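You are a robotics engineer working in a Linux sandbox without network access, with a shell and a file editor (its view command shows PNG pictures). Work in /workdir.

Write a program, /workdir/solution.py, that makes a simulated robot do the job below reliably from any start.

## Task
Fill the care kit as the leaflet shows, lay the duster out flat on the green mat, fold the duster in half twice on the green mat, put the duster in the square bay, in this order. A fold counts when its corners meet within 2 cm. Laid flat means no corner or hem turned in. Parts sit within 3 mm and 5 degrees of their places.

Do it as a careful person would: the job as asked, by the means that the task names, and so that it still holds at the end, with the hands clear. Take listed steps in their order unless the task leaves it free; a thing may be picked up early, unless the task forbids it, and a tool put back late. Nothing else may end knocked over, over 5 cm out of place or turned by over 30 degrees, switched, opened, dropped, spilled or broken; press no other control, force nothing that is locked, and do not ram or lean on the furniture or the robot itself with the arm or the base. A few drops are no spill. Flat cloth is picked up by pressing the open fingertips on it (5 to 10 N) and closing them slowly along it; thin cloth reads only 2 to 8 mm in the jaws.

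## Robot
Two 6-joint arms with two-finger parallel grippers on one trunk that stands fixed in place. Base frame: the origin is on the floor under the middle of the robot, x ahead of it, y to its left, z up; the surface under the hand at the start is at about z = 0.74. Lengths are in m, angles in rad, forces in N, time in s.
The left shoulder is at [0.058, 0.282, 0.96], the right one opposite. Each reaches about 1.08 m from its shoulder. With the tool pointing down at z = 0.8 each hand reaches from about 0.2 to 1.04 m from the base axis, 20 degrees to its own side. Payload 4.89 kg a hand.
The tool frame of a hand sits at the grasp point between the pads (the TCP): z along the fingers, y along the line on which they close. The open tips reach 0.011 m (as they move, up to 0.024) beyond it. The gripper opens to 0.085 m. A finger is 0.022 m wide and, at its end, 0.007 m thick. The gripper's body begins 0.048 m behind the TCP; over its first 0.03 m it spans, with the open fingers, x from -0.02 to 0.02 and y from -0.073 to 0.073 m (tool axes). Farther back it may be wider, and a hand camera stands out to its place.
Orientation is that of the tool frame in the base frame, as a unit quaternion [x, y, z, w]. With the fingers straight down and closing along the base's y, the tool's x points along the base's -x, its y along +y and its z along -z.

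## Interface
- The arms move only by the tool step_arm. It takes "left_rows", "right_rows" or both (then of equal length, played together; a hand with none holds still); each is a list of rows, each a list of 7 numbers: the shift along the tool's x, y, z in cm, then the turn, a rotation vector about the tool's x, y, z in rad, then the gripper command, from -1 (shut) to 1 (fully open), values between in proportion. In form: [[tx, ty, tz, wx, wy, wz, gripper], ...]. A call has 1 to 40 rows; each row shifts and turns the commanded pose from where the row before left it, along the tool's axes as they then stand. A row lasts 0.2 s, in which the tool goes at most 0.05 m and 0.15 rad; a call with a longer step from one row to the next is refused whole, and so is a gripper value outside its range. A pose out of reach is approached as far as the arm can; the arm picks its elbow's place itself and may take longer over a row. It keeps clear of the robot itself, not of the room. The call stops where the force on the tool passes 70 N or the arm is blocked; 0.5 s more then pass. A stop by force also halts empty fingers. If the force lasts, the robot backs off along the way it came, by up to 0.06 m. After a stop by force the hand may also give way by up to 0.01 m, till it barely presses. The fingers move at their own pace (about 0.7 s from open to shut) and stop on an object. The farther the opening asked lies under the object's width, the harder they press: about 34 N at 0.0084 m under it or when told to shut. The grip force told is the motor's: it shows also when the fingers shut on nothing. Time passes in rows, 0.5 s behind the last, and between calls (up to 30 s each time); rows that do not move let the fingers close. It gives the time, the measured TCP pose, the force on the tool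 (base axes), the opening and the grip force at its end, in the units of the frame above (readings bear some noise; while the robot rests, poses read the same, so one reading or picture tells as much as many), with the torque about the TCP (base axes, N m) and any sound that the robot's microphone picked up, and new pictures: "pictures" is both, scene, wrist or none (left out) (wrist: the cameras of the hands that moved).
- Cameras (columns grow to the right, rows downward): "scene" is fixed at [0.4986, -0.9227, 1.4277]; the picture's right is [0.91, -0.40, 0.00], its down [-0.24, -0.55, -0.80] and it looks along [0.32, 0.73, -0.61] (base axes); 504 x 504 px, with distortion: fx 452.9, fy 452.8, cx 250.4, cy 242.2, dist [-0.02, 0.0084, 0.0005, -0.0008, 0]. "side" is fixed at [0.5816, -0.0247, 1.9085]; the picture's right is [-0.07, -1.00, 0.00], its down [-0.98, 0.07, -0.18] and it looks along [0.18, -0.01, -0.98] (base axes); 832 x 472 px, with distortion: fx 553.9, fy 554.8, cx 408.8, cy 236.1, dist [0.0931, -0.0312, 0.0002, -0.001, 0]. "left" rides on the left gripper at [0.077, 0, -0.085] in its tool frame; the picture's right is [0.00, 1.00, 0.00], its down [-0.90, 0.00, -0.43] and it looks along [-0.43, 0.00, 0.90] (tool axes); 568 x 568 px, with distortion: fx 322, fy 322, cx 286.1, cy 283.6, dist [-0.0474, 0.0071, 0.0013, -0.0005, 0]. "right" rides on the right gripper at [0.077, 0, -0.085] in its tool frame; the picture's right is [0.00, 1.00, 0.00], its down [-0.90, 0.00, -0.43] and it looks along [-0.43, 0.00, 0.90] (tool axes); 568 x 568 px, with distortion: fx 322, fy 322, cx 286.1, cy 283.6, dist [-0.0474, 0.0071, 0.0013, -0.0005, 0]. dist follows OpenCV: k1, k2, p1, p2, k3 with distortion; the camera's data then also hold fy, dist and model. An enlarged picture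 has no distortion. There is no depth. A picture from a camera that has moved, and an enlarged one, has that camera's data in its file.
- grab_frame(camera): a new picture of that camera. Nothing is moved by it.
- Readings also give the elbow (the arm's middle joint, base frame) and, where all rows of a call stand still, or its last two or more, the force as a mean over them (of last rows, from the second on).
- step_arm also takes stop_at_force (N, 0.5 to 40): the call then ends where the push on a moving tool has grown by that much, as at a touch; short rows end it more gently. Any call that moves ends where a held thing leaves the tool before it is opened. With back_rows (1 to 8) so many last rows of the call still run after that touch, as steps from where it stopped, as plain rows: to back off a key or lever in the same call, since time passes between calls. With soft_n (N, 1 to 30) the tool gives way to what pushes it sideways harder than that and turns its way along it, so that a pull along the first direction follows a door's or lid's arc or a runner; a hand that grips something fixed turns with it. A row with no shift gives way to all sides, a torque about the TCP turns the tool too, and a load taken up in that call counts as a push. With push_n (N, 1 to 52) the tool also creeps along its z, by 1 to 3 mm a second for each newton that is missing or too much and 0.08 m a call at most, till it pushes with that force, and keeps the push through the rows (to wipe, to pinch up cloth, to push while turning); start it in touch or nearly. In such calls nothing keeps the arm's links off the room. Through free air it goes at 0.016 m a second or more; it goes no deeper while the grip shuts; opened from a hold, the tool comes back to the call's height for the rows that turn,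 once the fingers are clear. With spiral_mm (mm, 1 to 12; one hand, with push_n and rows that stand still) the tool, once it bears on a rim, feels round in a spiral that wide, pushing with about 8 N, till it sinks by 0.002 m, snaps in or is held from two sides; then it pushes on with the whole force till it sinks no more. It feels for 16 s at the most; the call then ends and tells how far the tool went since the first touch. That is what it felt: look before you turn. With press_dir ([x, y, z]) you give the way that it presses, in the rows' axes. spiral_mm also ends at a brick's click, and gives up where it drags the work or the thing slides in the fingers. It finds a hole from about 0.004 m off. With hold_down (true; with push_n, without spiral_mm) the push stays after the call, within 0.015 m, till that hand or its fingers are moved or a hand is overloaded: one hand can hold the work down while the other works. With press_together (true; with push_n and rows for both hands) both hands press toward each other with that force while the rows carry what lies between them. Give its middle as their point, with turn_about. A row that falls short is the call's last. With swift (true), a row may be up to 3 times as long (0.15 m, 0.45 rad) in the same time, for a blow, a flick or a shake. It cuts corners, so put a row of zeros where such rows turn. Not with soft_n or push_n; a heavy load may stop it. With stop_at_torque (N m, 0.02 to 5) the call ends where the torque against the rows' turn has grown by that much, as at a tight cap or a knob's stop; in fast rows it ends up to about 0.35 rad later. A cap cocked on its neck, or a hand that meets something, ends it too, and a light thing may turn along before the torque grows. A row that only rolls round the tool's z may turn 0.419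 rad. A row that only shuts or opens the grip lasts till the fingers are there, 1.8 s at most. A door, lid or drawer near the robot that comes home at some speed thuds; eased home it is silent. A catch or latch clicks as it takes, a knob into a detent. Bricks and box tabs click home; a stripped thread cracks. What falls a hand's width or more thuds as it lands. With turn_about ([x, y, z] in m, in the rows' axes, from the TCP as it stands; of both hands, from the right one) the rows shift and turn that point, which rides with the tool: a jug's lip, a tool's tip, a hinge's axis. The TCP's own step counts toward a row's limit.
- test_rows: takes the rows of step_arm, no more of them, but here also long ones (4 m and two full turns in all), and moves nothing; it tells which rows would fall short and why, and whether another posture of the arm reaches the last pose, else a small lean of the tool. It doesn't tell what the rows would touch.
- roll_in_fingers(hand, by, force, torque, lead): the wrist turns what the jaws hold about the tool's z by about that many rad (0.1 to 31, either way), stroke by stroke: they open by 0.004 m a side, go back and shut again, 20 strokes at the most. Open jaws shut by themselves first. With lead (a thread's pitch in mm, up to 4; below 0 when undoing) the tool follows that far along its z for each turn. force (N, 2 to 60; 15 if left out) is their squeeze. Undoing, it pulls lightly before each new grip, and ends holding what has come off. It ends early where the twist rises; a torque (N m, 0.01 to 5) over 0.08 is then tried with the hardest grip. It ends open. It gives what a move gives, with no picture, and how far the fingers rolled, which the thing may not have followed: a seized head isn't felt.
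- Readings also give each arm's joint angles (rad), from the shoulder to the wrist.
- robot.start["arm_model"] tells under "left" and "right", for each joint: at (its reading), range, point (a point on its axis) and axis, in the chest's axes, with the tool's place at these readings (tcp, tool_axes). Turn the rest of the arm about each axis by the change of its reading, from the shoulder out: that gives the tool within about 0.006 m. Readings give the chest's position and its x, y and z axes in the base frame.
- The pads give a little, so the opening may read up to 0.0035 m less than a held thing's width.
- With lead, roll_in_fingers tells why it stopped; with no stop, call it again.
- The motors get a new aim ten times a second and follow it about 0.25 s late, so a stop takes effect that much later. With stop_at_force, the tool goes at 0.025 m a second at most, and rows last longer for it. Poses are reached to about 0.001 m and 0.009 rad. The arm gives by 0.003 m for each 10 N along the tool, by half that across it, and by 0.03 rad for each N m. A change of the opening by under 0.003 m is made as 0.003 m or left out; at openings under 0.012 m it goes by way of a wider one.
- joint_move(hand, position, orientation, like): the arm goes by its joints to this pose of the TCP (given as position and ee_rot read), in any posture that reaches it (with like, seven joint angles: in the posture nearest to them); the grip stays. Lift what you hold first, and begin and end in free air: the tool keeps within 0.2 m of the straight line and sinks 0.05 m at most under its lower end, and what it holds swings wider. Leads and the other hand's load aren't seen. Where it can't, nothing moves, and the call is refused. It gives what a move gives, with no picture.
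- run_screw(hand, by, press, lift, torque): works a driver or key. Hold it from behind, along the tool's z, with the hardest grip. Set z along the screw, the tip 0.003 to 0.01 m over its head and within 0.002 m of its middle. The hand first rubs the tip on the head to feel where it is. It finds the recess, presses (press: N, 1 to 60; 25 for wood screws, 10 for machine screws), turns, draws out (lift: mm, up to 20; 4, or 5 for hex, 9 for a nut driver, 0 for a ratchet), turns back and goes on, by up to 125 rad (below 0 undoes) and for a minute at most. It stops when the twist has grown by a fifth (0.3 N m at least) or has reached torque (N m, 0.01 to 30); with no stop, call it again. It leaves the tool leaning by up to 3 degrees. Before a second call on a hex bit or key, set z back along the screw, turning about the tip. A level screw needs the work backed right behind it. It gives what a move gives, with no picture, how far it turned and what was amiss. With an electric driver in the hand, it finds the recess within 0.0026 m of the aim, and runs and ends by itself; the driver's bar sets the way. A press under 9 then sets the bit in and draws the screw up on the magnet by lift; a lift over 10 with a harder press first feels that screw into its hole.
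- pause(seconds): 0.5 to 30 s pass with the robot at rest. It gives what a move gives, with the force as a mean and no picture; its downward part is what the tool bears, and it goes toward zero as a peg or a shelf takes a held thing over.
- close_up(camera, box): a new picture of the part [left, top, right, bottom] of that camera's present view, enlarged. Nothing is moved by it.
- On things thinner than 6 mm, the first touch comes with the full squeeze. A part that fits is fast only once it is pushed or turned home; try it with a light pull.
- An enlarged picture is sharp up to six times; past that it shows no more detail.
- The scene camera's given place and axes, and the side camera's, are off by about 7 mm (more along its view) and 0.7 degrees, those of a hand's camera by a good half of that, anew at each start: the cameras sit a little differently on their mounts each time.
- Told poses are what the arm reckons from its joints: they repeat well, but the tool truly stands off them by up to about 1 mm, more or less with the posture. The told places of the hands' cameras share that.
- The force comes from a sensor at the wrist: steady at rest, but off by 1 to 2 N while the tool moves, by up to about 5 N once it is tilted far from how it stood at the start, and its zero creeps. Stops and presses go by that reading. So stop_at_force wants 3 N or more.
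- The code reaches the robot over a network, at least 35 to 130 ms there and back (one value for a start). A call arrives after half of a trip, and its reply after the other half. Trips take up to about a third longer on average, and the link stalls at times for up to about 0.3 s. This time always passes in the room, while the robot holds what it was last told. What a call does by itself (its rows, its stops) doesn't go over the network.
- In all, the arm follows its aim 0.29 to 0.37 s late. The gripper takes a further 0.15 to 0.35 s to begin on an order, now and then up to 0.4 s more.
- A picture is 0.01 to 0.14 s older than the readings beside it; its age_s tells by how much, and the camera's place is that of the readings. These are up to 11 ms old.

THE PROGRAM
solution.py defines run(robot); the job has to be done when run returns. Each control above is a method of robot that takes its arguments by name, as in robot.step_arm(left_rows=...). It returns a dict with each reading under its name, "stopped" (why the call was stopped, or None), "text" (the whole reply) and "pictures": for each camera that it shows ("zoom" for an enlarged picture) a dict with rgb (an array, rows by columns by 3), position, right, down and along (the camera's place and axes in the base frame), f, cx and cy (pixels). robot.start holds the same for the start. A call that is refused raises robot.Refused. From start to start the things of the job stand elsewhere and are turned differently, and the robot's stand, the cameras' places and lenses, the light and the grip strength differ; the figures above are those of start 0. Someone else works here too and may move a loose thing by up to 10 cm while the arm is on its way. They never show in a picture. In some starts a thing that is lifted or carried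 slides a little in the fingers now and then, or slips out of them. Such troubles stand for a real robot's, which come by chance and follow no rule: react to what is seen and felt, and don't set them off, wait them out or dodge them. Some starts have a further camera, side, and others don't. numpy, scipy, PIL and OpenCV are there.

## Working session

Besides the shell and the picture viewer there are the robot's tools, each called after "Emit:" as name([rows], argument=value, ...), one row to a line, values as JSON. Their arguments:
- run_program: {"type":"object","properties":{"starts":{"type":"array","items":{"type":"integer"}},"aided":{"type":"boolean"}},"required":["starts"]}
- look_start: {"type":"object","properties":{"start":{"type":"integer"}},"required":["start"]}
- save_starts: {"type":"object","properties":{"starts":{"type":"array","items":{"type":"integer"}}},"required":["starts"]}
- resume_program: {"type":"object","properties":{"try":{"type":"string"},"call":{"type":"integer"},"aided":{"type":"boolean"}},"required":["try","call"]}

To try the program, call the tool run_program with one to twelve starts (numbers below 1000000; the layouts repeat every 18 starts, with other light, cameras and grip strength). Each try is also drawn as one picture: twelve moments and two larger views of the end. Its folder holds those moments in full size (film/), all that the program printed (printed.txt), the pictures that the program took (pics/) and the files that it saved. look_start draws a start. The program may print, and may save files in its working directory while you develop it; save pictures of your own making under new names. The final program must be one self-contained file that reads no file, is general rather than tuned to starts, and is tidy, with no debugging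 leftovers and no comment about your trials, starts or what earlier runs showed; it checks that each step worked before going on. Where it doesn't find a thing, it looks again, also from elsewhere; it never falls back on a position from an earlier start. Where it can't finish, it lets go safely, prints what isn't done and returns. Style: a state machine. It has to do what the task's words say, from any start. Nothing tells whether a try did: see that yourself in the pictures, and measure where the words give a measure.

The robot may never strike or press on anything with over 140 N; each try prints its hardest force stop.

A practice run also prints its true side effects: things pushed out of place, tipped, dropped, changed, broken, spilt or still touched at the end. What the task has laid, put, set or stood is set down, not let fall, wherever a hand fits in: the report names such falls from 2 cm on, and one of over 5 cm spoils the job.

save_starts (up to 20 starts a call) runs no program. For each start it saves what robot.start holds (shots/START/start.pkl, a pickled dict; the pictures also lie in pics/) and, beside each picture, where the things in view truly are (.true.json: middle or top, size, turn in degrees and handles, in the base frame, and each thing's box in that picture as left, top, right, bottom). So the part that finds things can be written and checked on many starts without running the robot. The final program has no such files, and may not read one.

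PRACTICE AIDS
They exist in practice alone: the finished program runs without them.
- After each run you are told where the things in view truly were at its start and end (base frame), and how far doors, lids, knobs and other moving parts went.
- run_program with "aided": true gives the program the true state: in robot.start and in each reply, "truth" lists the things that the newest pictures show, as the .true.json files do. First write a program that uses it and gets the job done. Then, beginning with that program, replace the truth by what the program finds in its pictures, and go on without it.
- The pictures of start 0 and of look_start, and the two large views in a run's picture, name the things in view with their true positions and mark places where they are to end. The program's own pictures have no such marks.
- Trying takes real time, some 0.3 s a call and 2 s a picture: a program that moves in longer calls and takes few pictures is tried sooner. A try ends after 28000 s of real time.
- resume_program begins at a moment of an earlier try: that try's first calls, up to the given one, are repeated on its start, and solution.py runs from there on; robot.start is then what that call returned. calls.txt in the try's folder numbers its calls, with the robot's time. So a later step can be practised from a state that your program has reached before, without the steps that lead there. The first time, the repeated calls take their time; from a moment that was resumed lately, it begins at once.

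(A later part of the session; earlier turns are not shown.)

```bash
cd /workdir; cat src/r_spread.py; cat dev/devrun.py; cat dev/exp.py
```

```text
# ---------------------------------------------------------------- spreading the duster

HANG = 0.315
DRAWING_OUT = ((0.27, HANG - 0.02), (0.26, HANG - 0.05), (0.035, 0.055), (0.0, 0.025), (0.0, 0.012))
CLEAN_CUT = 0.0085

# What was last done to the duster, and where the fingers left it.
Lay = namedtuple("Lay", "kind held")


class Spreading:
    """The states that lay the duster out flat on the mat."""

    def __init__(self, duster):
        self.duster, self.station = duster, duster.station
        self.then = None
        self.last = Lay(None, [])
        self.pair = None
        self.rounds = self.misses = self.idle = 0
        self.best_area = 0.0
        self.brushed = self.smoothed = False
        self.chance = np.random.default_rng(0)

    @property
    def home(self):
        """Where the middle of the flat duster is to be: on the mat, and in reach of both hands."""
        return self.station.on_mat(-0.025, np.clip(-0.25 * self.station.mat[1], -0.02, 0.02))

    # ---- states

    def survey(self):
        """Looks at the duster and decides what it needs."""
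        self.rounds += 1
        if self.rounds > V.get('rounds', 45):
            raise Trouble("the duster cannot be laid flat")
        shape = self.duster.find()
        if not self.smoothed and self.trailing_hem(shape):
            return self.smooth
        if shape.open:
            aslant, shape = shape, self.duster.look_at_corners()
            if self.turned_corners(shape) and not self.brushed:
                return self.brush_corners
            if self.is_flat(shape, aslant):
                return self.then
        self.idle = 0 if shape.open or shape.area > self.best_area + 0.04 else self.idle + (self.misses != 1)
        self.best_area = max(self.best_area, shape.area)
        cost, self.pair = self.best_pair(shape)
        if self.last.kind == "corner" and cost > 2.5:
            cost, self.pair = min((cost, self.pair), self.diagonal(shape), key=lambda option: option[0])
        return self.lay_by_hem if cost < (7.0 if self.last.kind else 2.5) and self.idle < 3 else self.lay_by_corner

    def smooth(self):
        """Slides the duster back by the hem that trailed, which draws out what the fingers left of a ridge."""
        left, right = self.trailing_hem(self.duster.shape)
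        middle, along = (left.xy + right.xy) / 2, unit(left.xy - right.xy)
        way = np.sign(middle[0] - self.duster.shape.middle[0])
        start = middle + 0.013 * way * across(along)
        end = np.array([way * max(way * self.home[0] + 0.135, way * start[0] + 0.035), self.home[1]])
        self.station.rest(*HANDS)
        self.duster.yaw = {h: -SIDE[h] * np.pi / 2 for h in HANDS}
        self.duster.slide({h: start + SIDE[h] * 0.115 * along for h in HANDS}, {h: end + (0, SIDE[h] * 0.115) for h in HANDS})
        self.smoothed = True
        return self.survey

    def brush_corners(self):
        for corner in self.turned_corners(self.duster.shape):
            self.duster.brush(corner)
        self.brushed = True
        return self.survey

    def lay_by_corner(self):
        """Hangs the duster from one tip and draws it out sideways: its far end is then a true corner."""
        duster = self.duster
        hand, tip = min(((h, t) for h in HANDS for t in duster.shape.tips), key=lambda pick: self.tip_cost(*pick))
        pinch = self.hem_pinch(tip, heading(-SIDE[hand])) if tip.flat else self.nip(tip)
        side, x = SIDE[hand], self.home[0] - 0.01
        start = max(self.home[1] - 0.11, -0.13) if hand == "left" else self.home[1] + 0.25
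        done = duster.pinch({hand: pinch}, over=0.04) and duster.carry({hand: [(pinch.xy, 0.1)]})
        if done:
            self.station.rest(HANDS[hand == "left"])
            duster.yaw[hand] = -side * 0.5
            done = duster.carry({hand: [((x, start + side * 0.25), 0.3), ((x, start + side * 0.17), 0.44)]})
        if done:
            duster.shake(hand)
            duster.expected = np.array([x, start + side * 0.19])
            done = duster.carry({hand: [((x, start), 0.40), ((x, start + side * 0.03), 0.33), ((x, start + side * 0.38), 0.02)]})
            self.best_area = 0.0
        return self.finish("corner", [hand], done)

    def lay_by_hem(self):
        """Hangs the duster from two tips and draws it out over the mat.

        The same face stays up, unless a corner that is tucked under has to be got at.
        """
        duster, shape, (left, right) = self.duster, self.duster.shape, self.pair
        along = unit(left.xy - right.xy)
        clean = self.is_hem(shape, left, right)
        pinches = {hand: self.hem_pinch(tip, -SIDE[hand] * along) if abs(tip.angle - np.pi / 2) < 0.4 else self.nip(tip)
                   for hand, tip in zip(HANDS, self.pair)}
        half = norm(pinches["left"].xy - pinches["right"].xy) / 2 - (0.001 if clean else 0.008)
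        flip = bool(self.tucked_corners(shape))
        ahead = np.sign(across(along) @ (shape.middle - left.xy)) * (-1 if flip else 1)

        def both(*points):
            y = self.home[1] if clean else max(self.home[1] + 0.01, self.station.mat[1] - 0.125 + half)
            return {h: [((self.home[0] + ahead * x, y + SIDE[h] * half), height) for x, height in points] for h in HANDS}

        done = duster.pinch(pinches) and duster.carry({h: [(p.xy, 0.08)] for h, p in pinches.items()})
        if done:
            for hand, pinch in pinches.items():
                yaw = duster.yaw[hand] - wrap(bearing(along) - np.pi / 2)
                yaw -= wrap(yaw - np.pi / 2, np.pi) * bool(pinch.stay)
                duster.yaw[hand] = np.clip(yaw, -2.7, 2.7)
            duster.expected = self.home
            done = duster.carry(both((0.0, 0.25), (-0.08, HANG)))
        if done:
            half = half if clean else duster.pull_taut()
            end = 0.145 if clean or ahead > 0 else 0.12
            done = duster.carry(both(*((end - back, height) for back, height in DRAWING_OUT)))
        return self.finish("flip" if flip else "clean" if clean and shape.open else "hem", HANDS, done)

    def finish(self, kind, hands, done):
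        if done:
            self.last = Lay(kind, [self.duster.tips(hand)[:2] for hand in hands])
            self.brushed = self.smoothed = False
        self.misses = 0 if done else self.misses + 1
        self.duster.let_go(hands)
        return self.survey

    # ---- judging

    def trailing_hem(self, shape):
        """The left and right corner of the hem that trailed in the last lay, if the duster lies nearly open."""
        if len(self.last.held) == 2 and shape.area > 0.78:
            for left, right, _ in self.pairs(shape):
                if (left.xy[1] - right.xy[1] > 0.26 and self.is_hem(shape, left, right)
                        and not self.was_held(left) and not self.was_held(right)):
                    return left, right
        return None

    def turned_corners(self, shape):
        return [tip for tip in shape.tips if tip.cut > CLEAN_CUT] if shape.open else []

    def tucked_corners(self, shape):
        """Corners that neither hanging free nor brushing has turned back."""
        return [tip for tip in self.turned_corners(shape) if self.last.kind == "clean" and not self.was_held(tip)]

    def was_held(self, tip):
        return any(norm(xy - tip.xy) < 0.08 for xy in self.last.held)

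    def is_flat(self, shape, aslant):
        """A corner that looks short from above but whole from aslant is not turned in: it curls up a little."""
        return (shape.open and shape.half.min() > 0.143 and shape.flaw < 0.01 and shape.lies_within(self.station.mat, MAT_SIDE / 2)
                and all(tip.cut < 0.014 and aslant.gap_to(tip.xy) < 0.006 for tip in self.turned_corners(shape)))

    @staticmethod
    def is_hem(shape, left, right):
        """Whether two tips are flat corners with a whole, straight hem between them."""
        return (left.flat and right.flat and abs(norm(left.xy - right.xy) - 0.295) < 0.015
                and shape.gap_to(np.linspace(left.xy, right.xy, 11)[1:-1]).max() < 0.015)

    # ---- planning

    def awkwardness(self, hand, tip):
        """What speaks against this hand taking this tip: the reach, and the tray beside the mat."""
        xy = tip.xy + 0.025 * tip.inward
        return max(stretch_of(hand, xy) - 0.92, 0) / 0.01 + max(self.station.mat[1] - 0.17 - xy[1], 0) / 0.005

    def luck(self):
        """A little chance, so that what has failed is not repeated for ever."""
        return self.chance.random() * min(self.misses + self.idle, 3)

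    def tip_cost(self, hand, tip):
        """Far ends of the duster are likely to be corners; the one that trailed last is a clean one."""
        far = norm(tip.xy - self.last.held[0]) if self.last.kind == "corner" else self.duster.shape.span_from(tip.xy)
        return (0.05 * max(tip.angle - 1.6, 0) - far + 0.03 * self.awkwardness(hand, tip)
                + 0.08 * (hand == "right") + 0.02 * self.luck())

    def pairs(self, shape):
        """The pairs of tips, left one first, that the hands can take together, and how awkward that is."""
        for left in shape.tips:
            for right in shape.tips:
                hem = left.xy - right.xy
                if norm(hem) > 0.21 and hem[1] > -0.2 * norm(hem):
                    room = room_between([tip.xy + 0.03 * tip.inward for tip in (left, right)])
                    if room > 0.12:
                        yield left, right, (self.awkwardness("left", left) + self.awkwardness("right", right)
                                            + 0.8 * abs(unit(hem)[0]) + 0.5 * self.luck())

    def best_pair(self, shape):
        """The two tips that are most like the ends of one hem, and how unlike they are."""
        options = [(np.inf, None)]
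        for left, right, cost in self.pairs(shape):
            hem = left.xy - right.xy
            sides = (shape.outline - left.xy) @ across(unit(hem))
            cost += max((norm(hem) - 0.302) / 0.008, (0.29 - norm(hem)) / 0.025, 0) + min(sides.max(), -sides.min()) / 0.04
            for tip, way in ((left, -unit(hem)), (right, unit(hem))):
                if tip.flat:
                    cost += min(abs(np.arccos(tip.inward @ way) - np.pi / 4) / 0.4, 1.0) + 20 * max(tip.cut - CLEAN_CUT, 0)
                elif shape.span_from(tip.xy) > 0.32 and shape.span_from(tip.xy) > shape.length - 0.012:
                    cost += 0.6
                else:
                    cost += 1.0 + min(abs(tip.angle - np.pi / 2) / 0.5, 1.5)
            if self.was_held(left) and self.was_held(right):
                cost += -3.0 if self.tucked_corners(shape) else 3.0
            options.append((cost, (left, right)))
        return min(options, key=lambda option: option[0])

    def diagonal(self, shape):
        """The two ends of the drawn-out duster. Laid from these it is a triangle, whose point is a third corner."""
        options = [(2.5 + cost + (shape.length - norm(left.xy - right.xy)) / 0.02 + max(0.32 - shape.length, 0) / 0.01,
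                    (left, right)) for left, right, cost in self.pairs(shape)]
        return min(options + [(np.inf, None)], key=lambda option: option[0])

    def nip(self, tip):
        """A small pinch that takes a tip and little else."""
        more = 0.005 * (self.misses % 3)
        return Pinch(tip.xy + (0.014 + more) * tip.inward, tip.inward, 0.04 + more)

    def hem_pinch(self, tip, toward):
        """A pinch across that edge of a square tip which runs most nearly toward.

        On the open duster it spares the very corner, which would keep a bend.
        """
        shape, gap = self.duster.shape, 0.036 + 0.005 * (self.misses % 3)
        side = np.sign(across(tip.inward) @ toward) or 1.0
        edge = heading(bearing(tip.inward) + side * tip.angle / 2)
        foot = shape.nearest(tip.xy + (0.034 if shape.open else 0.014) * edge)
        inward = -side * across(edge)
        return Pinch(foot + (gap / 2 + 0.006) * inward, inward, gap, 0.95)
import sys, inspect, functools, traceback
exec(open('/workdir/dev/lib.py').read())
T0=time.time(); LOG=open('log.txt','w')
def log(*a): print(*a,file=LOG,flush=True)
def short(x):
    if isinstance(x,Shape): return 'S'
    if isinstance(x,View): return 'V'
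    if isinstance(x,Part): return x.name
    if isinstance(x,Rot): return 'R'
    if isinstance(x,np.ndarray): return str(np.round(x,4).tolist()) if x.size<9 else 'A%s'%(x.shape,)
    if isinstance(x,(float,np.floating)): return '%.4g'%x
    if isinstance(x,dict): return '{'+','.join('%s:%s'%(k,short(v)) for k,v in x.items())+'}'
    if isinstance(x,(list,tuple)): return '('+','.join(map(short,x[:8]))+')'
    if inspect.ismethod(x): return x.__name__
    return str(x)[:40]
TRUTH={}
class Proxy:
    def __init__(s,r): s.r=r; s.start=r.start; s.Refused=r.Refused; s.n=0; s.note(r.start)
    def note(s,r):
        for t in r.get('truth') or []: TRUTH[t['name'].split()[-1]]=t
    def __getattr__(s,name):
        def call(**k):
            r=getattr(s.r,name)(**k); s.n+=1; s.note(r)
            who='<'.join(f.function for f in inspect.stack(0)[1:6] if f.function not in('together','move','call','wrapped','run','<module>','_run_code','_run_module_as_main'))
            if name=='step_arm':
                hs=[h for h in HANDS if h+'_rows' in k]
                log('   #%d t=%.0f/%.0f'%(s.n,r['clock'],time.time()-T0),who,{a:b for a,b in k.items() if 'rows' not in a} or '',*['%s%s F%s w%.1f'%(h[0],np.round(r[h+'_position'],4).tolist(),r[h+'_wrist_force'],1000*r[h+'_gripper_width']) for h in hs],('STOP '+r['stopped'][:90]) if r['stopped'] else '')
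                m=re.search(r'[^\n]*(short|reach|block|itself)[^\n]*',r['text'])
                if m: log('   TEXT',m.group(0)[:400])
            elif name=='grab_frame':
                tr={t['name'].split()[-1]:t for t in r.get('truth') or []}
                log('   #%d pic'%s.n,k['camera'],*['%s%s%s'%(n,t['centre'],' TILT%s'%t['tilt'] if t.get('tilt') else '') for n,t in tr.items() if n in WATCH and 'centre' in t],*([tr['duster']['own_corners'],tr['duster']['lies_open'],tr['duster']['top_z']] if 'duster' in tr and 'cloth' in WATCH else []))
            return r
        return call
WATCH={'tin','brush','bottle','slicker','tray'}
def trace(cls,*names):
    for n in names:
        def mk(f,n):
            @functools.wraps(f)
            def wrapped(*a,**k):
                r=f(*a,**k); log(n+short(a[1:] if cls else a),'->',short(r)); return r
            return wrapped
        if cls: setattr(cls,n,mk(getattr(cls,n),n))
        else: globals()[n]=mk(globals()[n],n)
trace(Kit,'find_part','stage_part','insert_part','check_part','check_kit','stand_part_up','inspect','is_seated','grasp','seat','carry')
trace(None,'fit_tray','fit_mat','fit_bench_edge')
_cal=Station.calibrate
def calibrate(self,hand):
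    _cal(self,hand); pickle.dump(dict(mount=self.mount,bench=self.bench,mat=self.mat),open('cal.pkl','wb'))
Station.calibrate=calibrate

def drawshape(views,shape,centre,half=0.27,extra=(),cell=0.001):
    plan=Plan(centre,half*0.8,half,cell); im=plan.draw(views[0],0.003)[0].clip(0,255).astype(np.uint8).copy()
    def px(p): q=(np.asarray(p)[:2]-plan.origin)/plan.cell; return int(round(q[1])),int(round(q[0]))
    for t in shape.tips:
        if t.flat: cv2.putText(im,'%.0f'%(t.cut*1000),px(t.xy-0.014*t.inward+(0.006,-0.01)),0,0.6,(255,255,255),2)
    for p in extra: cv2.circle(im,px(p),5,(255,0,255),1)
    return im
NS=[0]; LASTV=[]
def corners(): return np.array(TRUTH['duster']['own_corners']) if 'duster' in TRUTH else np.zeros((0,3))
def record(shape,tag=''):
    d=TRUTH.get('duster',{})
    im=drawshape(shape.views,shape,shape.middle,extra=corners())
    cv2.putText(im,'%s.%d %s a%.3f o%s'%(START,NS[0],tag,shape.area,d.get('lies_open')),(4,16),0,0.55,(255,255,255),2)
    cv2.imwrite('s%02d.png'%NS[0],im[:,:,::-1])
    K=corners(); D=[round(1000*norm(K[i]-K[j])) for i,j in ((0,1),(2,3),(0,3),(1,2),(0,2),(1,3))] if len(K) else ''
    log('SHAPE',NS[0],tag,'area %.3f'%shape.area,'open',d.get('lies_open'),'top',d.get('top_z'),'box',short(shape.pose),np.round(2000*shape.half).tolist(),'flaw %.0f'%(1000*shape.flaw),'cuts',[round(1000*t.cut) for t in shape.tips if t.flat],'D',D,'corners',K.tolist()); NS[0]+=1
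_find=Duster.find
def find(self):
    shape=_find(self); record(shape); return shape
Duster.find=find
_lac=Duster.look_at_corners
def lac(self):
    shape=_lac(self); NS[0]-=1; record(shape,'c'); return shape
Duster.look_at_corners=lac
trace(Spreading,'survey','lay_by_corner','lay_by_hem','best_pair','diagonal','finish','brush_corners')
trace(Duster,'pinch','carry','pull_taut')
trace(Folding,'fold_once','fold_again','pack')
START=int(re.search(r'start(\d+)',os.getcwd()).group(1)) if 'start' in os.getcwd() else 0
V={}
_run=run
def run(robot):
    _run(Proxy(robot))
def skip_kit():
    def find_part(self):
        st=self.station; c=st.mat[1]; k=0; st.look('left',(0.7,c+0.33),0.3)
        for name,w in (('tin',.055),('brush',.032),('bottle',.034),('slicker',.024)):
            t=TRUTH[name]; xy=np.array(t['centre'][:2])
            if xy[1]<c+0.42 and xy[0]>0.65 or xy[1]<c+0.3:
                yaw=wrap(np.radians(t['yaw']-90),np.pi) if name=='brush' else 0
                to=np.array([0.62+0.07*k,c+0.555]); k+=1
                self.arms.move('left',*self.arms.approach('left',lifted(xy,0.04),tool(yaw),min(w+0.025,OPEN)),Aim(gap=w-0.01))
                self.arms.move('left',*self.arms.approach('left',lifted(to,0.042),tool(1.57)),Aim(gap=OPEN),Aim(lifted(to,CLEAR)))
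        return self.then
    Kit.find_part=find_part
def resumed(robot,run):
    C=pickle.load(open('/workdir/runs/%s/cal.pkl'%run,'rb')); st=Station(Proxy(robot)); st.mount,st.bench,st.mat=C['mount'],C['bench'],C['mat']; st.edge=-0.215
    for h in HANDS: st.arms.gap[h]=SHUT if st.arms.width(h)<0.01 else min(st.arms.width(h),OPEN)
    return st
def turn_no(name):
    f='/workdir/dev/count_'+name; n=int(open(f).read()) if os.path.exists(f) else 0; open(f,'w').write(str(n+1)); return n
def job(robot,run):
    st=resumed(robot,run); du=Duster(st); sp=Spreading(du); kit=Kit(st,sp.survey); kit.waiting=[]; kit.tray=np.array([0.78,round(st.mat[1],2)-0.31,0.0])
    fo=Folding(du,kit,sp); sp.then=fo.fold_once; du.expected=sp.home
    return st,du,sp,fo
def play(state):
    while state is not None: state=state()
NZ=[0]
def zoom(st,hand,xy,half=0.04,tag=''):
    v=View(st.robot.grab_frame(camera=hand)['pictures'][hand],mount=st.mount[hand]); u=v.pixels(lifted(xy,0.004)); r=norm(v.pixels(lifted(np.add(xy[:2],(0,half)),0.004))-u)
    box=[int(np.clip(a,0,567)) for a in (u[0]-r,u[1]-r,u[0]+r,u[1]+r)]
    im=np.asarray(st.robot.close_up(camera=hand,box=box)['pictures']['zoom']['rgb']).copy()
    cv2.putText(im,tag,(4,26),0,0.9,(255,255,255),2); cv2.imwrite('z%02d.png'%NZ[0],im[:,:,::-1]); NZ[0]+=1; log('ZOOM',tag,corners().tolist())
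def scene(st,xy,tag='',h=0.07,half=0.24,cam='scene'):
    v=View(st.robot.start['pictures'][cam] if cam in st.robot.start.get('pictures',{}) else st.robot.grab_frame(camera=cam)['pictures'][cam],on_hand=False)
    u=v.pixels(lifted(xy,h)); r=half*v.focal[0]/norm(lifted(xy,h)-v.place)
    box=[int(np.clip(a,0,503)) for a in (u[0]-r,u[1]-r*0.8,u[0]+r,u[1]+r*0.8)]
    im=np.asarray(st.robot.close_up(camera=cam,box=box)['pictures']['zoom']['rgb']).copy()
    cv2.putText(im,tag,(4,26),0,0.9,(255,255,255),2); cv2.imwrite('z%02d.png'%NZ[0],im[:,:,::-1]); NZ[0]+=1; log('SCENE',tag,corners().tolist())
exec(open('/workdir/dev/exp.py').read())
def run(robot):
    st,du,sp,fo=job(robot,'031_start41'); A=st.arms
    du.lean['left']=np.array([0.4,0]); 
    for h in HANDS: du.yaw[h]=unwound(h,A.place(h),yaw_of(leaning(-du.lean[h])*A.turn(h)))
    du.pinch=lambda p:True
    fo.fold({},0.07,0.6,True); du.find(); del du.pinch
    if turn_no('sc')==0: V['scoop']=0.85
    V['hook']=lambda tag: scene(st,du.tips('right')[:2]+(0.0,0.03),tag,h=du.tips('right')[2]-0.74,half=0.12)
    play(fo.pack)
```

```bash
cd /workdir; cat src/p_kit.py src/d_tray.py
```

```text
# ---------------------------------------------------------------- filling the kit

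Sighting = namedtuple("Sighting", "pose floor lying")
PLAY = 0.022
SKIM = 0.015


class Kit:
    """The states that put the four parts into their pockets, in the order of the leaflet."""

    def __init__(self, station, then):
        self.station, self.arms, self.then = station, station.arms, then
        self.waiting = list(PARTS)
        self.seen = {}
        self.heap = np.zeros((0, 2))
        self.tray = None
        self.foot = 0.0
        self.tries = Counter()

    @property
    def part(self):
        return self.waiting[0]

    # ---- states

    def find_part(self):
        """Finds the next part and decides what it needs."""
        if not self.waiting:
            return self.check_kit
        self.tries[self.part] += 1
        if self.tries[self.part] > 12:
            raise Trouble("the %s cannot be brought into its pocket" % self.part.name)
        if self.tray is None:
            self.measure_tray()
        for hand, view in self.search():
            for xy in self.candidates(self.part, view):
                sighting = self.inspect(self.part, xy, view)
                if sighting is not None:
                    self.seen[self.part] = sighting
                    if sighting.lying:
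                        return self.stand_part_up
                    return self.insert_part if self.is_staged(sighting) else self.stage_part
        raise Trouble("the %s is not to be seen" % self.part.name)

    def stage_part(self):
        """Brings the part to a free spot on the mat, where the right hand can take it squarely."""
        pose, floor, _ = self.seen[self.part]
        hand = self.hand_for(pose)
        yaw, width = self.freest_grasp(pose, floor)
        if self.grasp(hand, pose, floor, yaw, width):
            self.bring_to_stage(hand, floor)
        return self.find_part

    def insert_part(self):
        """Centres the part between the right hand's fingers, carries it over and seats it."""
        part, pose = self.part, self.seen[self.part].pose
        self.measure_tray(part)
        pocket = placed(part.pocket, self.tray)
        final = self.tray[2] + np.pi / 2 * part.round
        yaw = final if part.round else wrap(pose[2], np.pi)
        if not self.grasp("right", pose, 0.0, yaw - np.copysign(np.pi / 2, yaw), part.length):
            return self.find_part
        self.let_go("right", part.length, part.height - part.tips + 0.008)
        if not self.grasp("right", self.arms.place("right"), 0.0, yaw, part.width, look=False):
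            return self.find_part
        rest = self.arms.place("right")[2]
        if not self.carry("right", 0.0, pocket, tool(final)):
            return self.find_part
        if self.seat(pocket, tool(final), rest + TRAY_FLOOR):
            self.let_go("right", part.width - 0.014, part.height - part.tips + 0.012)
            return self.check_part
        self.bring_to_stage("right", self.arms.place("right")[2] - rest)
        return self.find_part

    def check_part(self):
        """Presses lightly on the part: it is home if its top is at the right height, over its pocket."""
        top = BENCH_Z + TRAY_FLOOR + self.part.height + tip_reach(SHUT)
        self.arms.move("right", Aim(gap=SHUT))
        self.arms.move("right", Aim([*self.arms.place("right")[:2], top - 0.004], speed=CREEP / 2), stop_at_force=5)
        low_enough = self.arms.place("right")[2] < top + 0.0025
        if self.is_seated(self.part, self.view_pockets()) and low_enough:
            self.seen.pop(self.waiting.pop(0))
        else:
            self.seen[self.part] = Sighting(np.append(placed(self.part.pocket, self.tray), 0.0), TRAY_FLOOR, False)
        return self.find_part

    def check_kit(self):
        view = self.view_pockets()
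        self.waiting = [part for part in PARTS if not self.is_seated(part, view)]
        return self.find_part if self.waiting else self.then

    def stand_part_up(self):
        raise Trouble("the %s has fallen over" % self.part.name)

    # ---- looking

    def search(self):
        """Pictures in which the part may be: first where it was last, then all over the bench."""
        last = self.seen.get(self.part)
        if last is not None and self.tries[self.part] > 1:
            hand = self.hand_for(last.pose)
            yield hand, self.station.look(hand, last.pose[:2] - (0.03, 0.0), 0.22)
        for hand, ahead, left, height, yaw in (
                ("left", -0.09, 0.33, 0.30, 0.0), ("right", -0.06, -0.15, 0.30, 0.0),
                ("left", -0.02, 0.45, 0.26, 1.2), ("left", -0.02, 0.2, 0.26, -1.2),
                ("right", -0.04, -0.45, 0.28, 0.0), ("right", 0.03, -0.1, 0.28, 1.2)):
            view = self.station.look(hand, self.station.on_mat(ahead, left), height, yaw)
            self.note_obstacles(view)
            yield hand, view

    def bench_plan(self):
        return Plan(self.station.on_mat(0.02, 0.0), 0.25, 0.75, 0.004)

    def candidates(self, part, view):
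        """Places where the view may show the part, best first."""
        fits = [max((fit_part(part, [view], xy, lying=lying) for lying in (False, part.height > 0.04)),
                    key=lambda fit: fit[2]) for xy in spot_part(part, view, self.bench_plan())]
        return [pose for pose, area, share in sorted(fits, key=lambda fit: -fit[2]) if share > 0.45 and area > 100]

    def note_obstacles(self, view):
        for part in self.waiting[1:]:
            for pose in self.candidates(part, view)[:1]:
                self.seen[part] = Sighting(pose, 0.0, False)
        plan = Plan(self.station.on_mat(0.05, 0.25), 0.27, 0.5, 0.01)
        points = lifted(plan.xy, 0.02)
        yellow = view.at(view.pixels(points), is_yellow(view).astype(np.float32)) * view.sees(points) > 0.5
        self.heap = np.vstack([self.heap[~view.sees(lifted(self.heap, 0.02))],
                               plan.xy[morph(yellow, cv2.MORPH_OPEN, 1)]])

    def inspect(self, part, pose, wide_view):
        """Looks at a place from close by. Gives how the part stands or lies there, or None."""
        hand = self.hand_for(pose)
        views = [self.station.look(hand, pose[:2] + (0.03, 0.0), CLEAR), wide_view]
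        floors = (TRAY_FLOOR, INSERT_HEIGHT, TRAY_HEIGHT + 0.004) if self.over_tray(pose[:2], 0.01) else (0.0,)
        fits = [(*fit_part(part, views, pose[:2], floor, lying), floor, lying)
                for floor in floors for lying in {False, part.height > 0.04}]
        pose, _, share, floor, lying = max(fits, key=lambda fit: fit[1] * (2 - 1 / (fit[2] + 1e-6)))
        return Sighting(pose, floor, lying) if share > 0.55 else None

    def measure_tray(self, part=None):
        """Finds the tray; exactly so round the part's pocket."""
        station = self.station
        for attempt in range(4):
            if self.tray is None or attempt:
                view = station.look("right", station.on_mat(-0.02 - 0.04 * (attempt // 2), -0.31), 0.25)
                rough = spot_tray(view, station.mat)
                self.tray = None if rough is None else fit_tray(view, rough, self.waiting)
            if self.tray is not None and part is not None:
                view = station.look("right", placed(part.pocket, self.tray), CLEAR, np.pi / 2 * (attempt % 2))
                self.tray = fit_tray(view, self.tray, self.waiting)
            if self.tray is not None:
                return
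        raise Trouble("the tray is not to be seen")

    def view_pockets(self):
        for _ in range(2):
            view = self.station.look("right", placed((0.105, -0.015), self.tray), CLEAR + 0.01, self.tray[2])
            pose = fit_tray(view, self.tray, self.waiting[1:])
            if pose is not None:
                self.tray = pose
                break
            self.tray = None
            self.measure_tray()
        return view

    def is_seated(self, part, view):
        pocket = placed(part.pocket, self.tray)
        pose, _, share = fit_part(part, [view], pocket, TRAY_FLOOR)
        return share > 0.5 and norm(pose[:2] - pocket) < 0.004

    # ---- planning

    def hand_for(self, pose):
        left = pose[1] - self.station.mat[1]
        return "right" if left < -0.1 or left < 0.1 and stretch_of("right", pose) < 0.87 else "left"

    def over_tray(self, xy, margin):
        local = placed(np.asarray(xy) - self.tray[:2], (0, 0, -self.tray[2]))
        return (np.abs(local) < TRAY_HALF + margin).all(-1)

    def obstacles(self):
        """All but the part in work, as upright cylinders: rows of x, y, radius, height."""
        rows = [(*xy, 0.008, 0.04) for xy in self.heap]
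        rim = placed(box_outline(*TRAY_HALF, 16)[0], self.tray)
        rows += [(*xy, 0.002, TRAY_HEIGHT) for xy in rim]
        for part in PARTS:
            if part not in self.waiting:
                pose, floor = np.append(placed(part.pocket, self.tray), self.tray[2]), TRAY_FLOOR
            elif part is not self.part and part in self.seen:
                pose, floor, _ = self.seen[part]
            else:
                continue
            for along in np.linspace(-0.5, 0.5, 4) * (part.length - part.width):
                rows.append((*placed((along, 0.0), pose), part.width / 2, floor + part.height))
        return np.array(rows)

    def room_at(self, xy):
        things = self.obstacles()
        return np.min(norm(things[:, :2] - xy[:2]) - things[:, 2])

    def is_staged(self, sighting):
        return sighting.floor == 0 and self.hand_for(sighting.pose) == "right" and self.room_at(sighting.pose) > 0.08

    def hand_room(self, xy, yaw, gap, tips, things):
        """For each obstacle, how far it stays from a hand with its tips so high at the places xy."""
        rise = things[:, 3] - tips
        span = np.interp(rise, (0.0, 0.03, 0.045, 0.06), (gap / 2 + 0.009, gap / 2 + 0.012, gap / 2 + 0.03, 0.072))
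        half = np.column_stack([np.interp(rise, (0.03, 0.06), (0.012, 0.02)), span])
        local = placed(things[:, :2] - np.asarray(xy)[..., None, :2], (0, 0, -yaw))
        return np.where(rise > -0.003, norm(np.maximum(np.abs(local) - half, 0)) - things[:, 2], 1.0)

    def freest_grasp(self, pose, floor):
        """The hand's yaw that leaves most room to the neighbours, and the width held at that yaw."""
        part, things = self.part, self.obstacles()
        if part.round:
            choices = [(yaw, part.width, 0.004 * abs(yaw)) for yaw in np.radians(np.arange(-90, 91, 15))]
        else:
            choices = [(wrap(pose[2], np.pi), part.width, 0.0), (wrap(pose[2] + np.pi / 2, np.pi), part.length, 0.02)]
        return max(choices, key=lambda c: min(
            0.025, self.hand_room(pose, c[0], min(c[1] + PLAY, OPEN), floor + part.tips, things).min()) - c[2])[:2]

    def way(self, start, goal, yaws):
        """A short, low way for the held part: its places, and how high its foot must be at each."""
        part, things = self.part, self.obstacles()
        best = None
        for bend in np.vstack([[(start + goal) / 2], Plan((start + goal) / 2, 0.2, 0.2, 0.04).xy.reshape(-1, 2)]):
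            if not -0.17 < bend[0] - self.station.mat[0] < 0.12:
                continue
            way = np.vstack([np.linspace(start, bend, 13)[:-1], np.linspace(bend, goal, 13)])
            room = norm(things[:, :2] - way[:, None]) - things[:, 2] - part.length / 2
            for yaw in yaws:
                room = np.minimum(room, self.hand_room(way, yaw, part.width, part.tips + SKIM, things))
            tight = room < np.minimum(0.015, np.minimum(room[0], room[-1]) - 0.003).clip(0.003)
            heights = ndimage.maximum_filter1d(np.max(tight * things[:, 3], 1), 3) + SKIM
            cost = np.sum(norm(np.diff(way, axis=0)) * (1 + 60 * heights[1:]))
            if best is None or cost < best[0]:
                best = cost, way, heights
        return best[1:]

    # ---- handling

    def grasp(self, hand, pose, floor, yaw, width, look=True):
        """Takes hold of the part from above. Tells whether the fingers hold it."""
        part, arms, gap = self.part, self.arms, min(width + PLAY, OPEN)
        place = lifted(pose, floor + part.tips + tip_reach(width))
        above = place + (part.height - part.tips + 0.008) * UP
        if look:
            self.station.make_room(hand, place)
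            if not arms.move(hand, *arms.approach(hand, above, tool(yaw), gap), Aim()):
                return False
            now, _, share = fit_part(part, [self.station.snap(hand)], pose[:2], floor)
            if share < 0.45 or norm(now[:2] - pose[:2]) > 0.005:
                return False
        else:
            arms.move(hand, Aim(above, tool(yaw), gap))
        if arms.move(hand, Aim(place, speed=CREEP), stop_at_force=4):
            arms.move(hand, Aim(gap=width - 0.01))
            if abs(arms.width(hand) - width) < 0.004:
                return True
        self.let_go(hand, width)
        return False

    def let_go(self, hand, width, rise=None):
        here = self.arms.place(hand)
        rise = BENCH_Z + CLEAR - here[2] if rise is None else rise
        self.arms.move(hand, Aim(gap=min(width + PLAY, OPEN)), Aim(), Aim(here + max(rise, 0) * UP, speed=CARRY))

    def carry(self, hand, floor, goal, turn=None):
        """Carries the held part, whose foot is floor high now, until it hangs low over goal."""
        arms = self.arms
        start, width = arms.place(hand), arms.width(hand)
        self.station.make_room(hand, goal)
        turns = [arms.turn(hand)] + [turn] * (turn is not None)
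        way, heights = self.way(start[:2], goal, [yaw_of(t) for t in turns])
        heights[0] = max(heights[0], floor + SKIM * (floor <= TRAY_FLOOR))
        heights = np.maximum(heights, self.over_tray(way, 0.0) * (TRAY_HEIGHT + 0.01))
        places = np.column_stack([way, start[2] - floor + heights])
        keep = [0] + [i for i in range(1, len(way) - 1) if norm(places[i - 1] + places[i + 1] - 2 * places[i]) > 1e-6]
        aims = [Aim(place, turn if i else None, speed=CARRY) for i, place in enumerate(places[keep + [-1]])]
        if arms.move(hand, *aims) and abs(arms.width(hand) - width) < 0.003:
            self.foot = heights[-1]
            return True
        self.lost(hand, width)
        return False

    def lost(self, hand, width):
        """The part has left the fingers: they open and rise, and it will be sought below them."""
        self.seen[self.part] = Sighting(np.append(self.arms.place(hand)[:2], 0.0), 0.0, False)
        self.let_go(hand, width)

    def bring_to_stage(self, hand, floor):
        """Sets the held part down on a free spot of the mat that both hands reach."""
        arms, mat = self.arms, self.station.mat
        spots = [placed((ahead, left - 0.3 * mat[1]), mat) for ahead in (-0.09, -0.04) for left in (-0.03, 0.02, -0.08)]
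        spot = max(spots, key=lambda xy: min(self.room_at(xy), 0.11))
        width = arms.width(hand)
        if self.carry(hand, floor, spot):
            arms.move(hand, Aim(arms.place(hand) - (self.foot + 0.01) * UP, speed=CREEP), stop_at_force=3)
            self.lost(hand, width)

    def seat(self, pocket, turn, level):
        """Lowers the held part into its pocket; level is the TCP's height with the part home."""
        arms, width = self.arms, self.arms.width("right")

        def sunk():
            return arms.place("right")[2] < level + 0.007 and abs(arms.width("right") - width) < 0.003

        mouth = np.append(pocket, level + INSERT_HEIGHT - TRAY_FLOOR + 0.004)
        arms.move("right", Aim(mouth, turn, speed=CREEP), stop_at_force=3)
        arms.settle("right", np.append(pocket, arms.place("right")[2]), turn, 0.0004)
        arms.move("right", Aim(arms.place("right") - 0.02 * UP, speed=CREEP / 2), stop_at_force=4)
        if not sunk():
            arms.move("right", Aim(rows=8), push_n=8)
        if not sunk():
            arms.move("right", Aim(rows=3), push_n=8, spiral_mm=4)
        return sunk()


# ---------------------------------------------------------------- the tray

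TRAY_HALF = np.array([0.15, 0.105])
TRAY_WALL, TRAY_HEIGHT, TRAY_FLOOR = 0.004, 0.022, 0.005
INSERT_HEIGHT, INSERT_EDGE = 0.017, 0.06
BAY_MIDDLE = np.array([-0.042, 0.0])


def spot_tray(view, mat):
    """Rough pose of the tray, its pockets at the far end, or None."""
    plan = Plan(placed((0.0, -0.33), mat), 0.3, 0.3, 0.003)
    points = lifted(plan.xy, INSERT_HEIGHT)
    felt, hide = (view.at(view.pixels(points), likeness(view, paint)) for paint in ("felt", "rosewood"))
    votes = view.sees(points) * (2 * np.maximum(felt, hide) - 1).astype(np.float32)
    size = TRAY_HALF[::-1] * 2 / plan.cell
    best, pose = 0.3 * size.prod(), None
    for yaw in mat[2] + np.radians(np.arange(-40, 41, 2)):
        stencil = np.zeros((131, 131), np.float32)
        cv2.fillConvexPoly(stencil, cv2.boxPoints(((65, 65), size, -np.degrees(yaw))).round().astype(int), 1)
        score = cv2.filter2D(votes, -1, stencil * size.prod() / stencil.sum(), borderType=cv2.BORDER_CONSTANT)
        if score.max() > best:
            best = score.max()
            pose = np.append(plan.xy[np.unravel_index(score.argmax(), score.shape)], yaw)
    return pose


def tray_edges(view, pose, empty):
    """Edges of the tray as (image that rises across them, points, normals, least slope, weight)."""
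    rim, outward = box_outline(*(TRAY_HALF - TRAY_WALL), 40, trim=0.01)
    facing = np.sum((view.place[:2] - placed(rim, pose)) * placed(outward, (0, 0, pose[2])), -1) < 0
    foot = np.where(rim[:, 0] > INSERT_EDGE, INSERT_HEIGHT, TRAY_FLOOR)
    not_felt = ~morph(np.abs(view.tone @ RED + 0.1) < 0.14, cv2.MORPH_OPEN, 3)
    yield not_felt, np.column_stack([rim, np.where(facing, foot, TRAY_HEIGHT)]), outward, 0.05, 0.3
    step = np.column_stack([np.full(30, INSERT_EDGE), np.linspace(-0.09, 0.09, 30), np.full(30, INSERT_HEIGHT)])
    yield view.rgb.sum(-1), step, np.tile((1.0, 0.0), (30, 1)), 2.0, 0.5
    for part in empty:
        if part.round:
            outward = ring(48)
            border = outward * (part.width / 2 + 0.0006)
        else:
            border, outward = box_outline(0.0367, 0.0157, 12, trim=0.003)
        points = np.column_stack([border + part.pocket, np.full(len(border), INSERT_HEIGHT)])
        yield view.rgb.sum(-1), points, outward, 2.0, 1.0


def fit_tray(view, pose, empty):
    """Fits the tray's walls and the pockets of the parts in empty. Gives its pose, or None.

    The tray's level is left a little free: that takes up the camera's error in depth.
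    """
    state = np.append(pose, 0.0)
    for reach in (0.012, 0.005, 0.002, 0.0015):
        rows = []
        for image, local, normals, least, weight in tray_edges(view, state, empty):
            points = lifted(placed(local, state), state[3]) + local[:, 2:] * UP
            edge, slope = find_steps(view, image, points, placed(normals, (0, 0, state[2])), reach)
            rows.append(np.hstack([edge, local, weight * normals])[slope > least])
        edge, local, normals = np.split(np.concatenate(rows), (2, 5), axis=1)
        if np.abs(normals).sum(0).min() < 8:
            return None

        def misses(s):
            off = view.onto(edge, BENCH_Z + s[3] + local[:, 2]) - placed(local, s)
            return np.append(np.sum(off * placed(normals, (0, 0, s[2])), -1), 0.05 * s[3])

        state = least_squares(misses, state, loss="cauchy", f_scale=reach / 6, x_scale=0.001, max_nfev=25).x
    return state[:3] if np.median(np.abs(misses(state))) < 0.0004 and abs(state[3]) < 0.008 else None
```

```bash
cd /workdir; cat src/e_shape.py; cat dev/ops.py dev/f2.py dev/sheet.py dev/last.sh; nproc
```

```text
# ---------------------------------------------------------------- the duster's outline

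# A pointed place of the outline: its angle, and the direction in which the cloth lies from it.
# A flat one is where two straight edges would meet squarely; cut is how far the cloth stays short of that.
Tip = namedtuple("Tip", "xy angle inward flat cut", defaults=(False, 0.0))
STEP = 0.002


def is_yellow(view):
    red, blue = view.tone @ RED, view.tone @ BLUE
    return (red + 0.3 * blue < -0.07) & (blue < 0.04) & (red > -0.26) & (red < 0.17)


class Shape:
    """The duster as seen from above. Of several views, the steepest has the say at each place."""

    def __init__(self, views, plan):
        points = lifted(plan.xy, 0.003)
        votes, seen = np.zeros((2, *plan.xy.shape[:2]))
        for view in views:
            weight = view.sees(points) / (0.05 + norm(plan.xy - view.place[:2])) ** 4
            votes += weight * (view.at(view.pixels(points), is_yellow(view).astype(np.float32)) - 0.49)
            seen += weight
        mask = largest(morph(morph(votes > 0, cv2.MORPH_CLOSE, 1), cv2.MORPH_OPEN, 1))
        mask = ndimage.binary_fill_holes(mask)
        self.views = views
        self.area = mask.sum() * plan.cell ** 2 / DUSTER_SIDE ** 2
        self.found = self.area > 0.03
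        if self.found:
            self.unseen = plan.xy[morph(mask, cv2.MORPH_DILATE, 3) & (seen == 0)]
            self.middle = plan.xy[mask].mean(0)
            self.outline = self.even_outline(plan.outline(mask))
            self.length = max(self.span_from(xy) for xy in self.outline[::2])
            self.pose, self.half = self.fit_box()
            self.flaw = self.gap_to(placed(box_outline(*self.half, 25, trim=0.025)[0], self.pose)).max()
            self.open = self.area > 0.84 and self.flaw < 0.022
            self.tips = self.find_corners()
            self.tips += [tip for tip in (self.box_corners() if self.open else self.find_tips())
                          if all(norm(tip.xy - corner.xy) > 0.03 for corner in self.tips)]

    @staticmethod
    def even_outline(border):
        """The border, smoothed and with evenly spaced points."""
        border = ndimage.gaussian_filter1d(border, 1.0, axis=0, mode="wrap")
        closed = np.vstack([border, border[:1]])
        run = np.append(0, np.cumsum(norm(np.diff(closed, axis=0))))
        return np.column_stack([np.interp(np.arange(0, run[-1], STEP), run, axis) for axis in closed.T])

    def angles(self, arm):
        """At each point of the outline: the inner angle between the points so far on and back, and its middle."""
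        on, back = (np.roll(self.outline, way * int(arm / STEP), 0) - self.outline for way in (-1, 1))
        start = np.arctan2(on[:, 1], on[:, 0])
        angle = (np.arctan2(back[:, 1], back[:, 0]) - start) % (2 * np.pi)
        return angle, start + angle / 2

    def find_tips(self):
        sharp = self.angles(0.014)[0]
        angle, middle = self.angles(0.028)
        both = sharp + angle
        peaks = (both == ndimage.minimum_filter1d(both, 21, mode="wrap")) & (both < np.radians(295))
        return [Tip(self.outline[i], angle[i], heading(middle[i])) for i in np.flatnonzero(peaks)]

    def edge_lines(self, way):
        """For each point of the outline, the line through a stretch further on or back: middle, direction, scatter."""
        steps = np.arange(9, 41)
        stretch = self.outline[(np.arange(len(self.outline))[:, None] + way * steps) % len(self.outline)]
        middle = stretch.mean(1)
        direction = unit(np.einsum("k,nkj->nj", steps - steps.mean(), stretch))
        return middle, direction, np.einsum("nkj,nj->nk", stretch - middle[:, None], across(direction)).std(1)

    def find_corners(self):
        (a, on, rough_on), (b, back, rough_back) = self.edge_lines(1), self.edge_lines(-1)
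        angle = np.arctan2(np.sum(across(on) * back, -1), np.sum(on * back, -1))
        meet = a + on * (np.sum((b - a) * across(back), -1) / np.minimum(np.sum(on * across(back), -1), -0.1))[:, None]
        rough = np.maximum(rough_on, rough_back)
        flaw = np.abs(angle - np.pi / 2) / 0.3 + rough / 0.002 + norm(meet - self.outline) / 0.01
        good = (np.abs(angle - np.pi / 2) < 0.27) & (rough < 0.0022) & (norm(meet - self.outline) < 0.022)
        peaks = good & (flaw == ndimage.minimum_filter1d(np.where(good, flaw, np.inf), 41, mode="wrap"))
        return [Tip(meet[i], angle[i], unit(on[i] + back[i]), True, self.gap_to(meet[i])) for i in np.flatnonzero(peaks)]

    def span_from(self, xy):
        return norm(self.outline - xy).max()

    def gap_to(self, points):
        return norm(np.asarray(points)[..., None, :] - self.outline).min(-1)

    def fit_box(self):
        """The rectangle that the outline follows: its pose and its half sides."""
        centre, size, degrees = cv2.minAreaRect(self.outline.astype(np.float32))
        yaw = wrap(np.radians(degrees), np.pi / 2)
        size = size if abs(wrap(np.radians(degrees) - yaw, np.pi)) < 0.1 else size[::-1]

        def misses(s):
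            return np.max(np.abs(placed(self.outline - s[:2], (0, 0, -s[2]))) - s[3:], axis=1)

        box = least_squares(misses, [*centre, yaw, *np.divide(size, 2)], loss="cauchy", f_scale=0.003, x_scale=0.001).x
        return box[:3], box[3:]

    def box_corners(self):
        places = placed(self.half * np.array([(1, 1), (-1, 1), (-1, -1), (1, -1)]), self.pose)
        return [Tip(xy, np.pi / 2, unit(self.pose[:2] - xy), True, self.gap_to(xy)) for xy in places]

    def nearest(self, xy):
        return self.outline[np.argmin(norm(self.outline - xy))]

    def lies_within(self, pose, half):
        return (np.abs(placed(self.outline - pose[:2], (0, 0, -pose[2]))) < half).all()
import re,sys,glob,ast
import numpy as np
for d in sorted(glob.glob('/workdir/runs/%s_*'%sys.argv[1]),key=lambda d:int(d.split('start')[1])):
    if sys.argv[2:] and d.split('start')[1] not in sys.argv[2:]: continue
    L=open(d+'/log.txt').read().split('\n'); out=[]; S={}
    for l in L:
        if l.startswith('SHAPE'):
            n=int(l.split()[1]); a=float(re.search(r'area ([\d.]+)',l).group(1)); K=np.array(ast.literal_eval(l.split('corners')[1].strip()))
            box=re.search(r'\] \[([\d.]+), ([\d.]+)\] flaw',l); cuts=re.search(r'cuts (\[.*?\])',l).group(1)
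            t='%d:%.2f'%(n,a)
            if len(K):
                z=''.join(' %d'%round(1000*(k[2]-.741)) for k in K)
                D=np.linalg.norm(K[:,None]-K,axis=2)*1000; D2=np.linalg.norm(K[:,None,:2]-K[:,:2],axis=2)*1000
                if a>0.84: t+=' %sx%s c%s z%s'%(box.group(1)[:-2],box.group(2)[:-2],cuts.replace(' ',''),z)
                elif D.max()<90: t+=' %sx%s F2 3D%d xy%d z%s'%(box.group(1)[:-2],box.group(2)[:-2],D.max(),D2.max(),z)
                elif min(max(D[0,1],D[2,3]),max(D[0,3],D[1,2]))<60 and a>0.44: t+=' %sx%s F1 3D%d xy%d z%s'%(box.group(1)[:-2],box.group(2)[:-2],min(max(D[0,1],D[2,3]),max(D[0,3],D[1,2])),min(max(D2[0,1],D2[2,3]),max(D2[0,3],D2[1,2])),z)
            if n in S: out[S[n]]='['+t+']'
            else: S[n]=len(out); out.append('['+t+']')
        m=re.match(r'finish\((\w+),.*,(\w+)\)',l)
        if m: out.append(m.group(1)+('' if m.group(2)=='True' else '-FAIL'))
        m=re.match(r'(smooth|brush_corners|fold_once|fold_again|pack|\w+_x)\(',l)
        if m and m.group(1) in('smooth','brush_corners'): out.append(m.group(1)[:6])
    print(d.split('_')[-1],' '.join(out)); print()
import re,sys,glob,ast
import numpy as np
# per start: fold-2 widths and the corner offsets (mm) from their mean
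for d in sorted(glob.glob('/workdir/runs/%s_*'%sys.argv[1]),key=lambda d:int(d.split('start')[1])):
    L=open(d+'/log.txt').read().split('\n'); print(d.split('_')[-1],[l for l in L if l.startswith('V ')])
    w=[]; last=''
    for l in L:
        if re.search(r'(pinch|carry)<(fold_once|fold_again|pack)',l): w.append('/'.join(re.findall(r' w([\d.]+)',l))+('!' if 'STOP' in l and 'stop_at' not in l else ''))
        if l.startswith('SHAPE') and w:
            K=np.array(ast.literal_eval(l.split('corners')[1].strip())); pose=ast.literal_eval(re.search(r'box (\[.*?\])',l).group(1))
            print('   w',' '.join(w[-3:]),'| yaw %.2f'%pose[2],re.search(r'\] (\[[\d., ]+\]) flaw (\d+)',l).groups(),np.round(1000*(K-[pose[0],pose[1],0.741])).astype(int).tolist() if len(K) else ''); w=[]
exec(open('/workdir/dev/lib.py').read())
# sheet.py run first last H [starts]
run,a,b,H=sys.argv[1],int(sys.argv[2]),int(sys.argv[3]),int(sys.argv[4]); ims=[]
D=sorted(glob.glob('/workdir/runs/%s_*'%run),key=lambda d:int(d.split('start')[1]))
if sys.argv[5:]: D=[d for d in D if d.split('start')[1] in sys.argv[5:]]
for d in D:
    F=sorted(glob.glob(d+'/s[0-9]*.png')); F=F[a:b] if b else F[a:]
    n=(b-a) if b else -a
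    row=[cv2.imread(f)[:,:,::-1] for f in F]
    if row: ims+=row+[np.zeros_like(row[0])]*(n-len(row))
tile(ims,n*max(1,int(1900/(n*H*1.25))),H=H)
#!/bin/bash
# last.sh cols H pattern
cd /workdir; d=$(ls -d runs/* | tail -1); echo $d; grep "${3:-SHAPE\|ZOOM\|SCENE\|STOP\|False}" $d/log.txt | cut -c1-250; tail -5 $d/printed.txt; python3 dev/z.py $1 $2 $(basename $d | cut -c1-3); date
2
```

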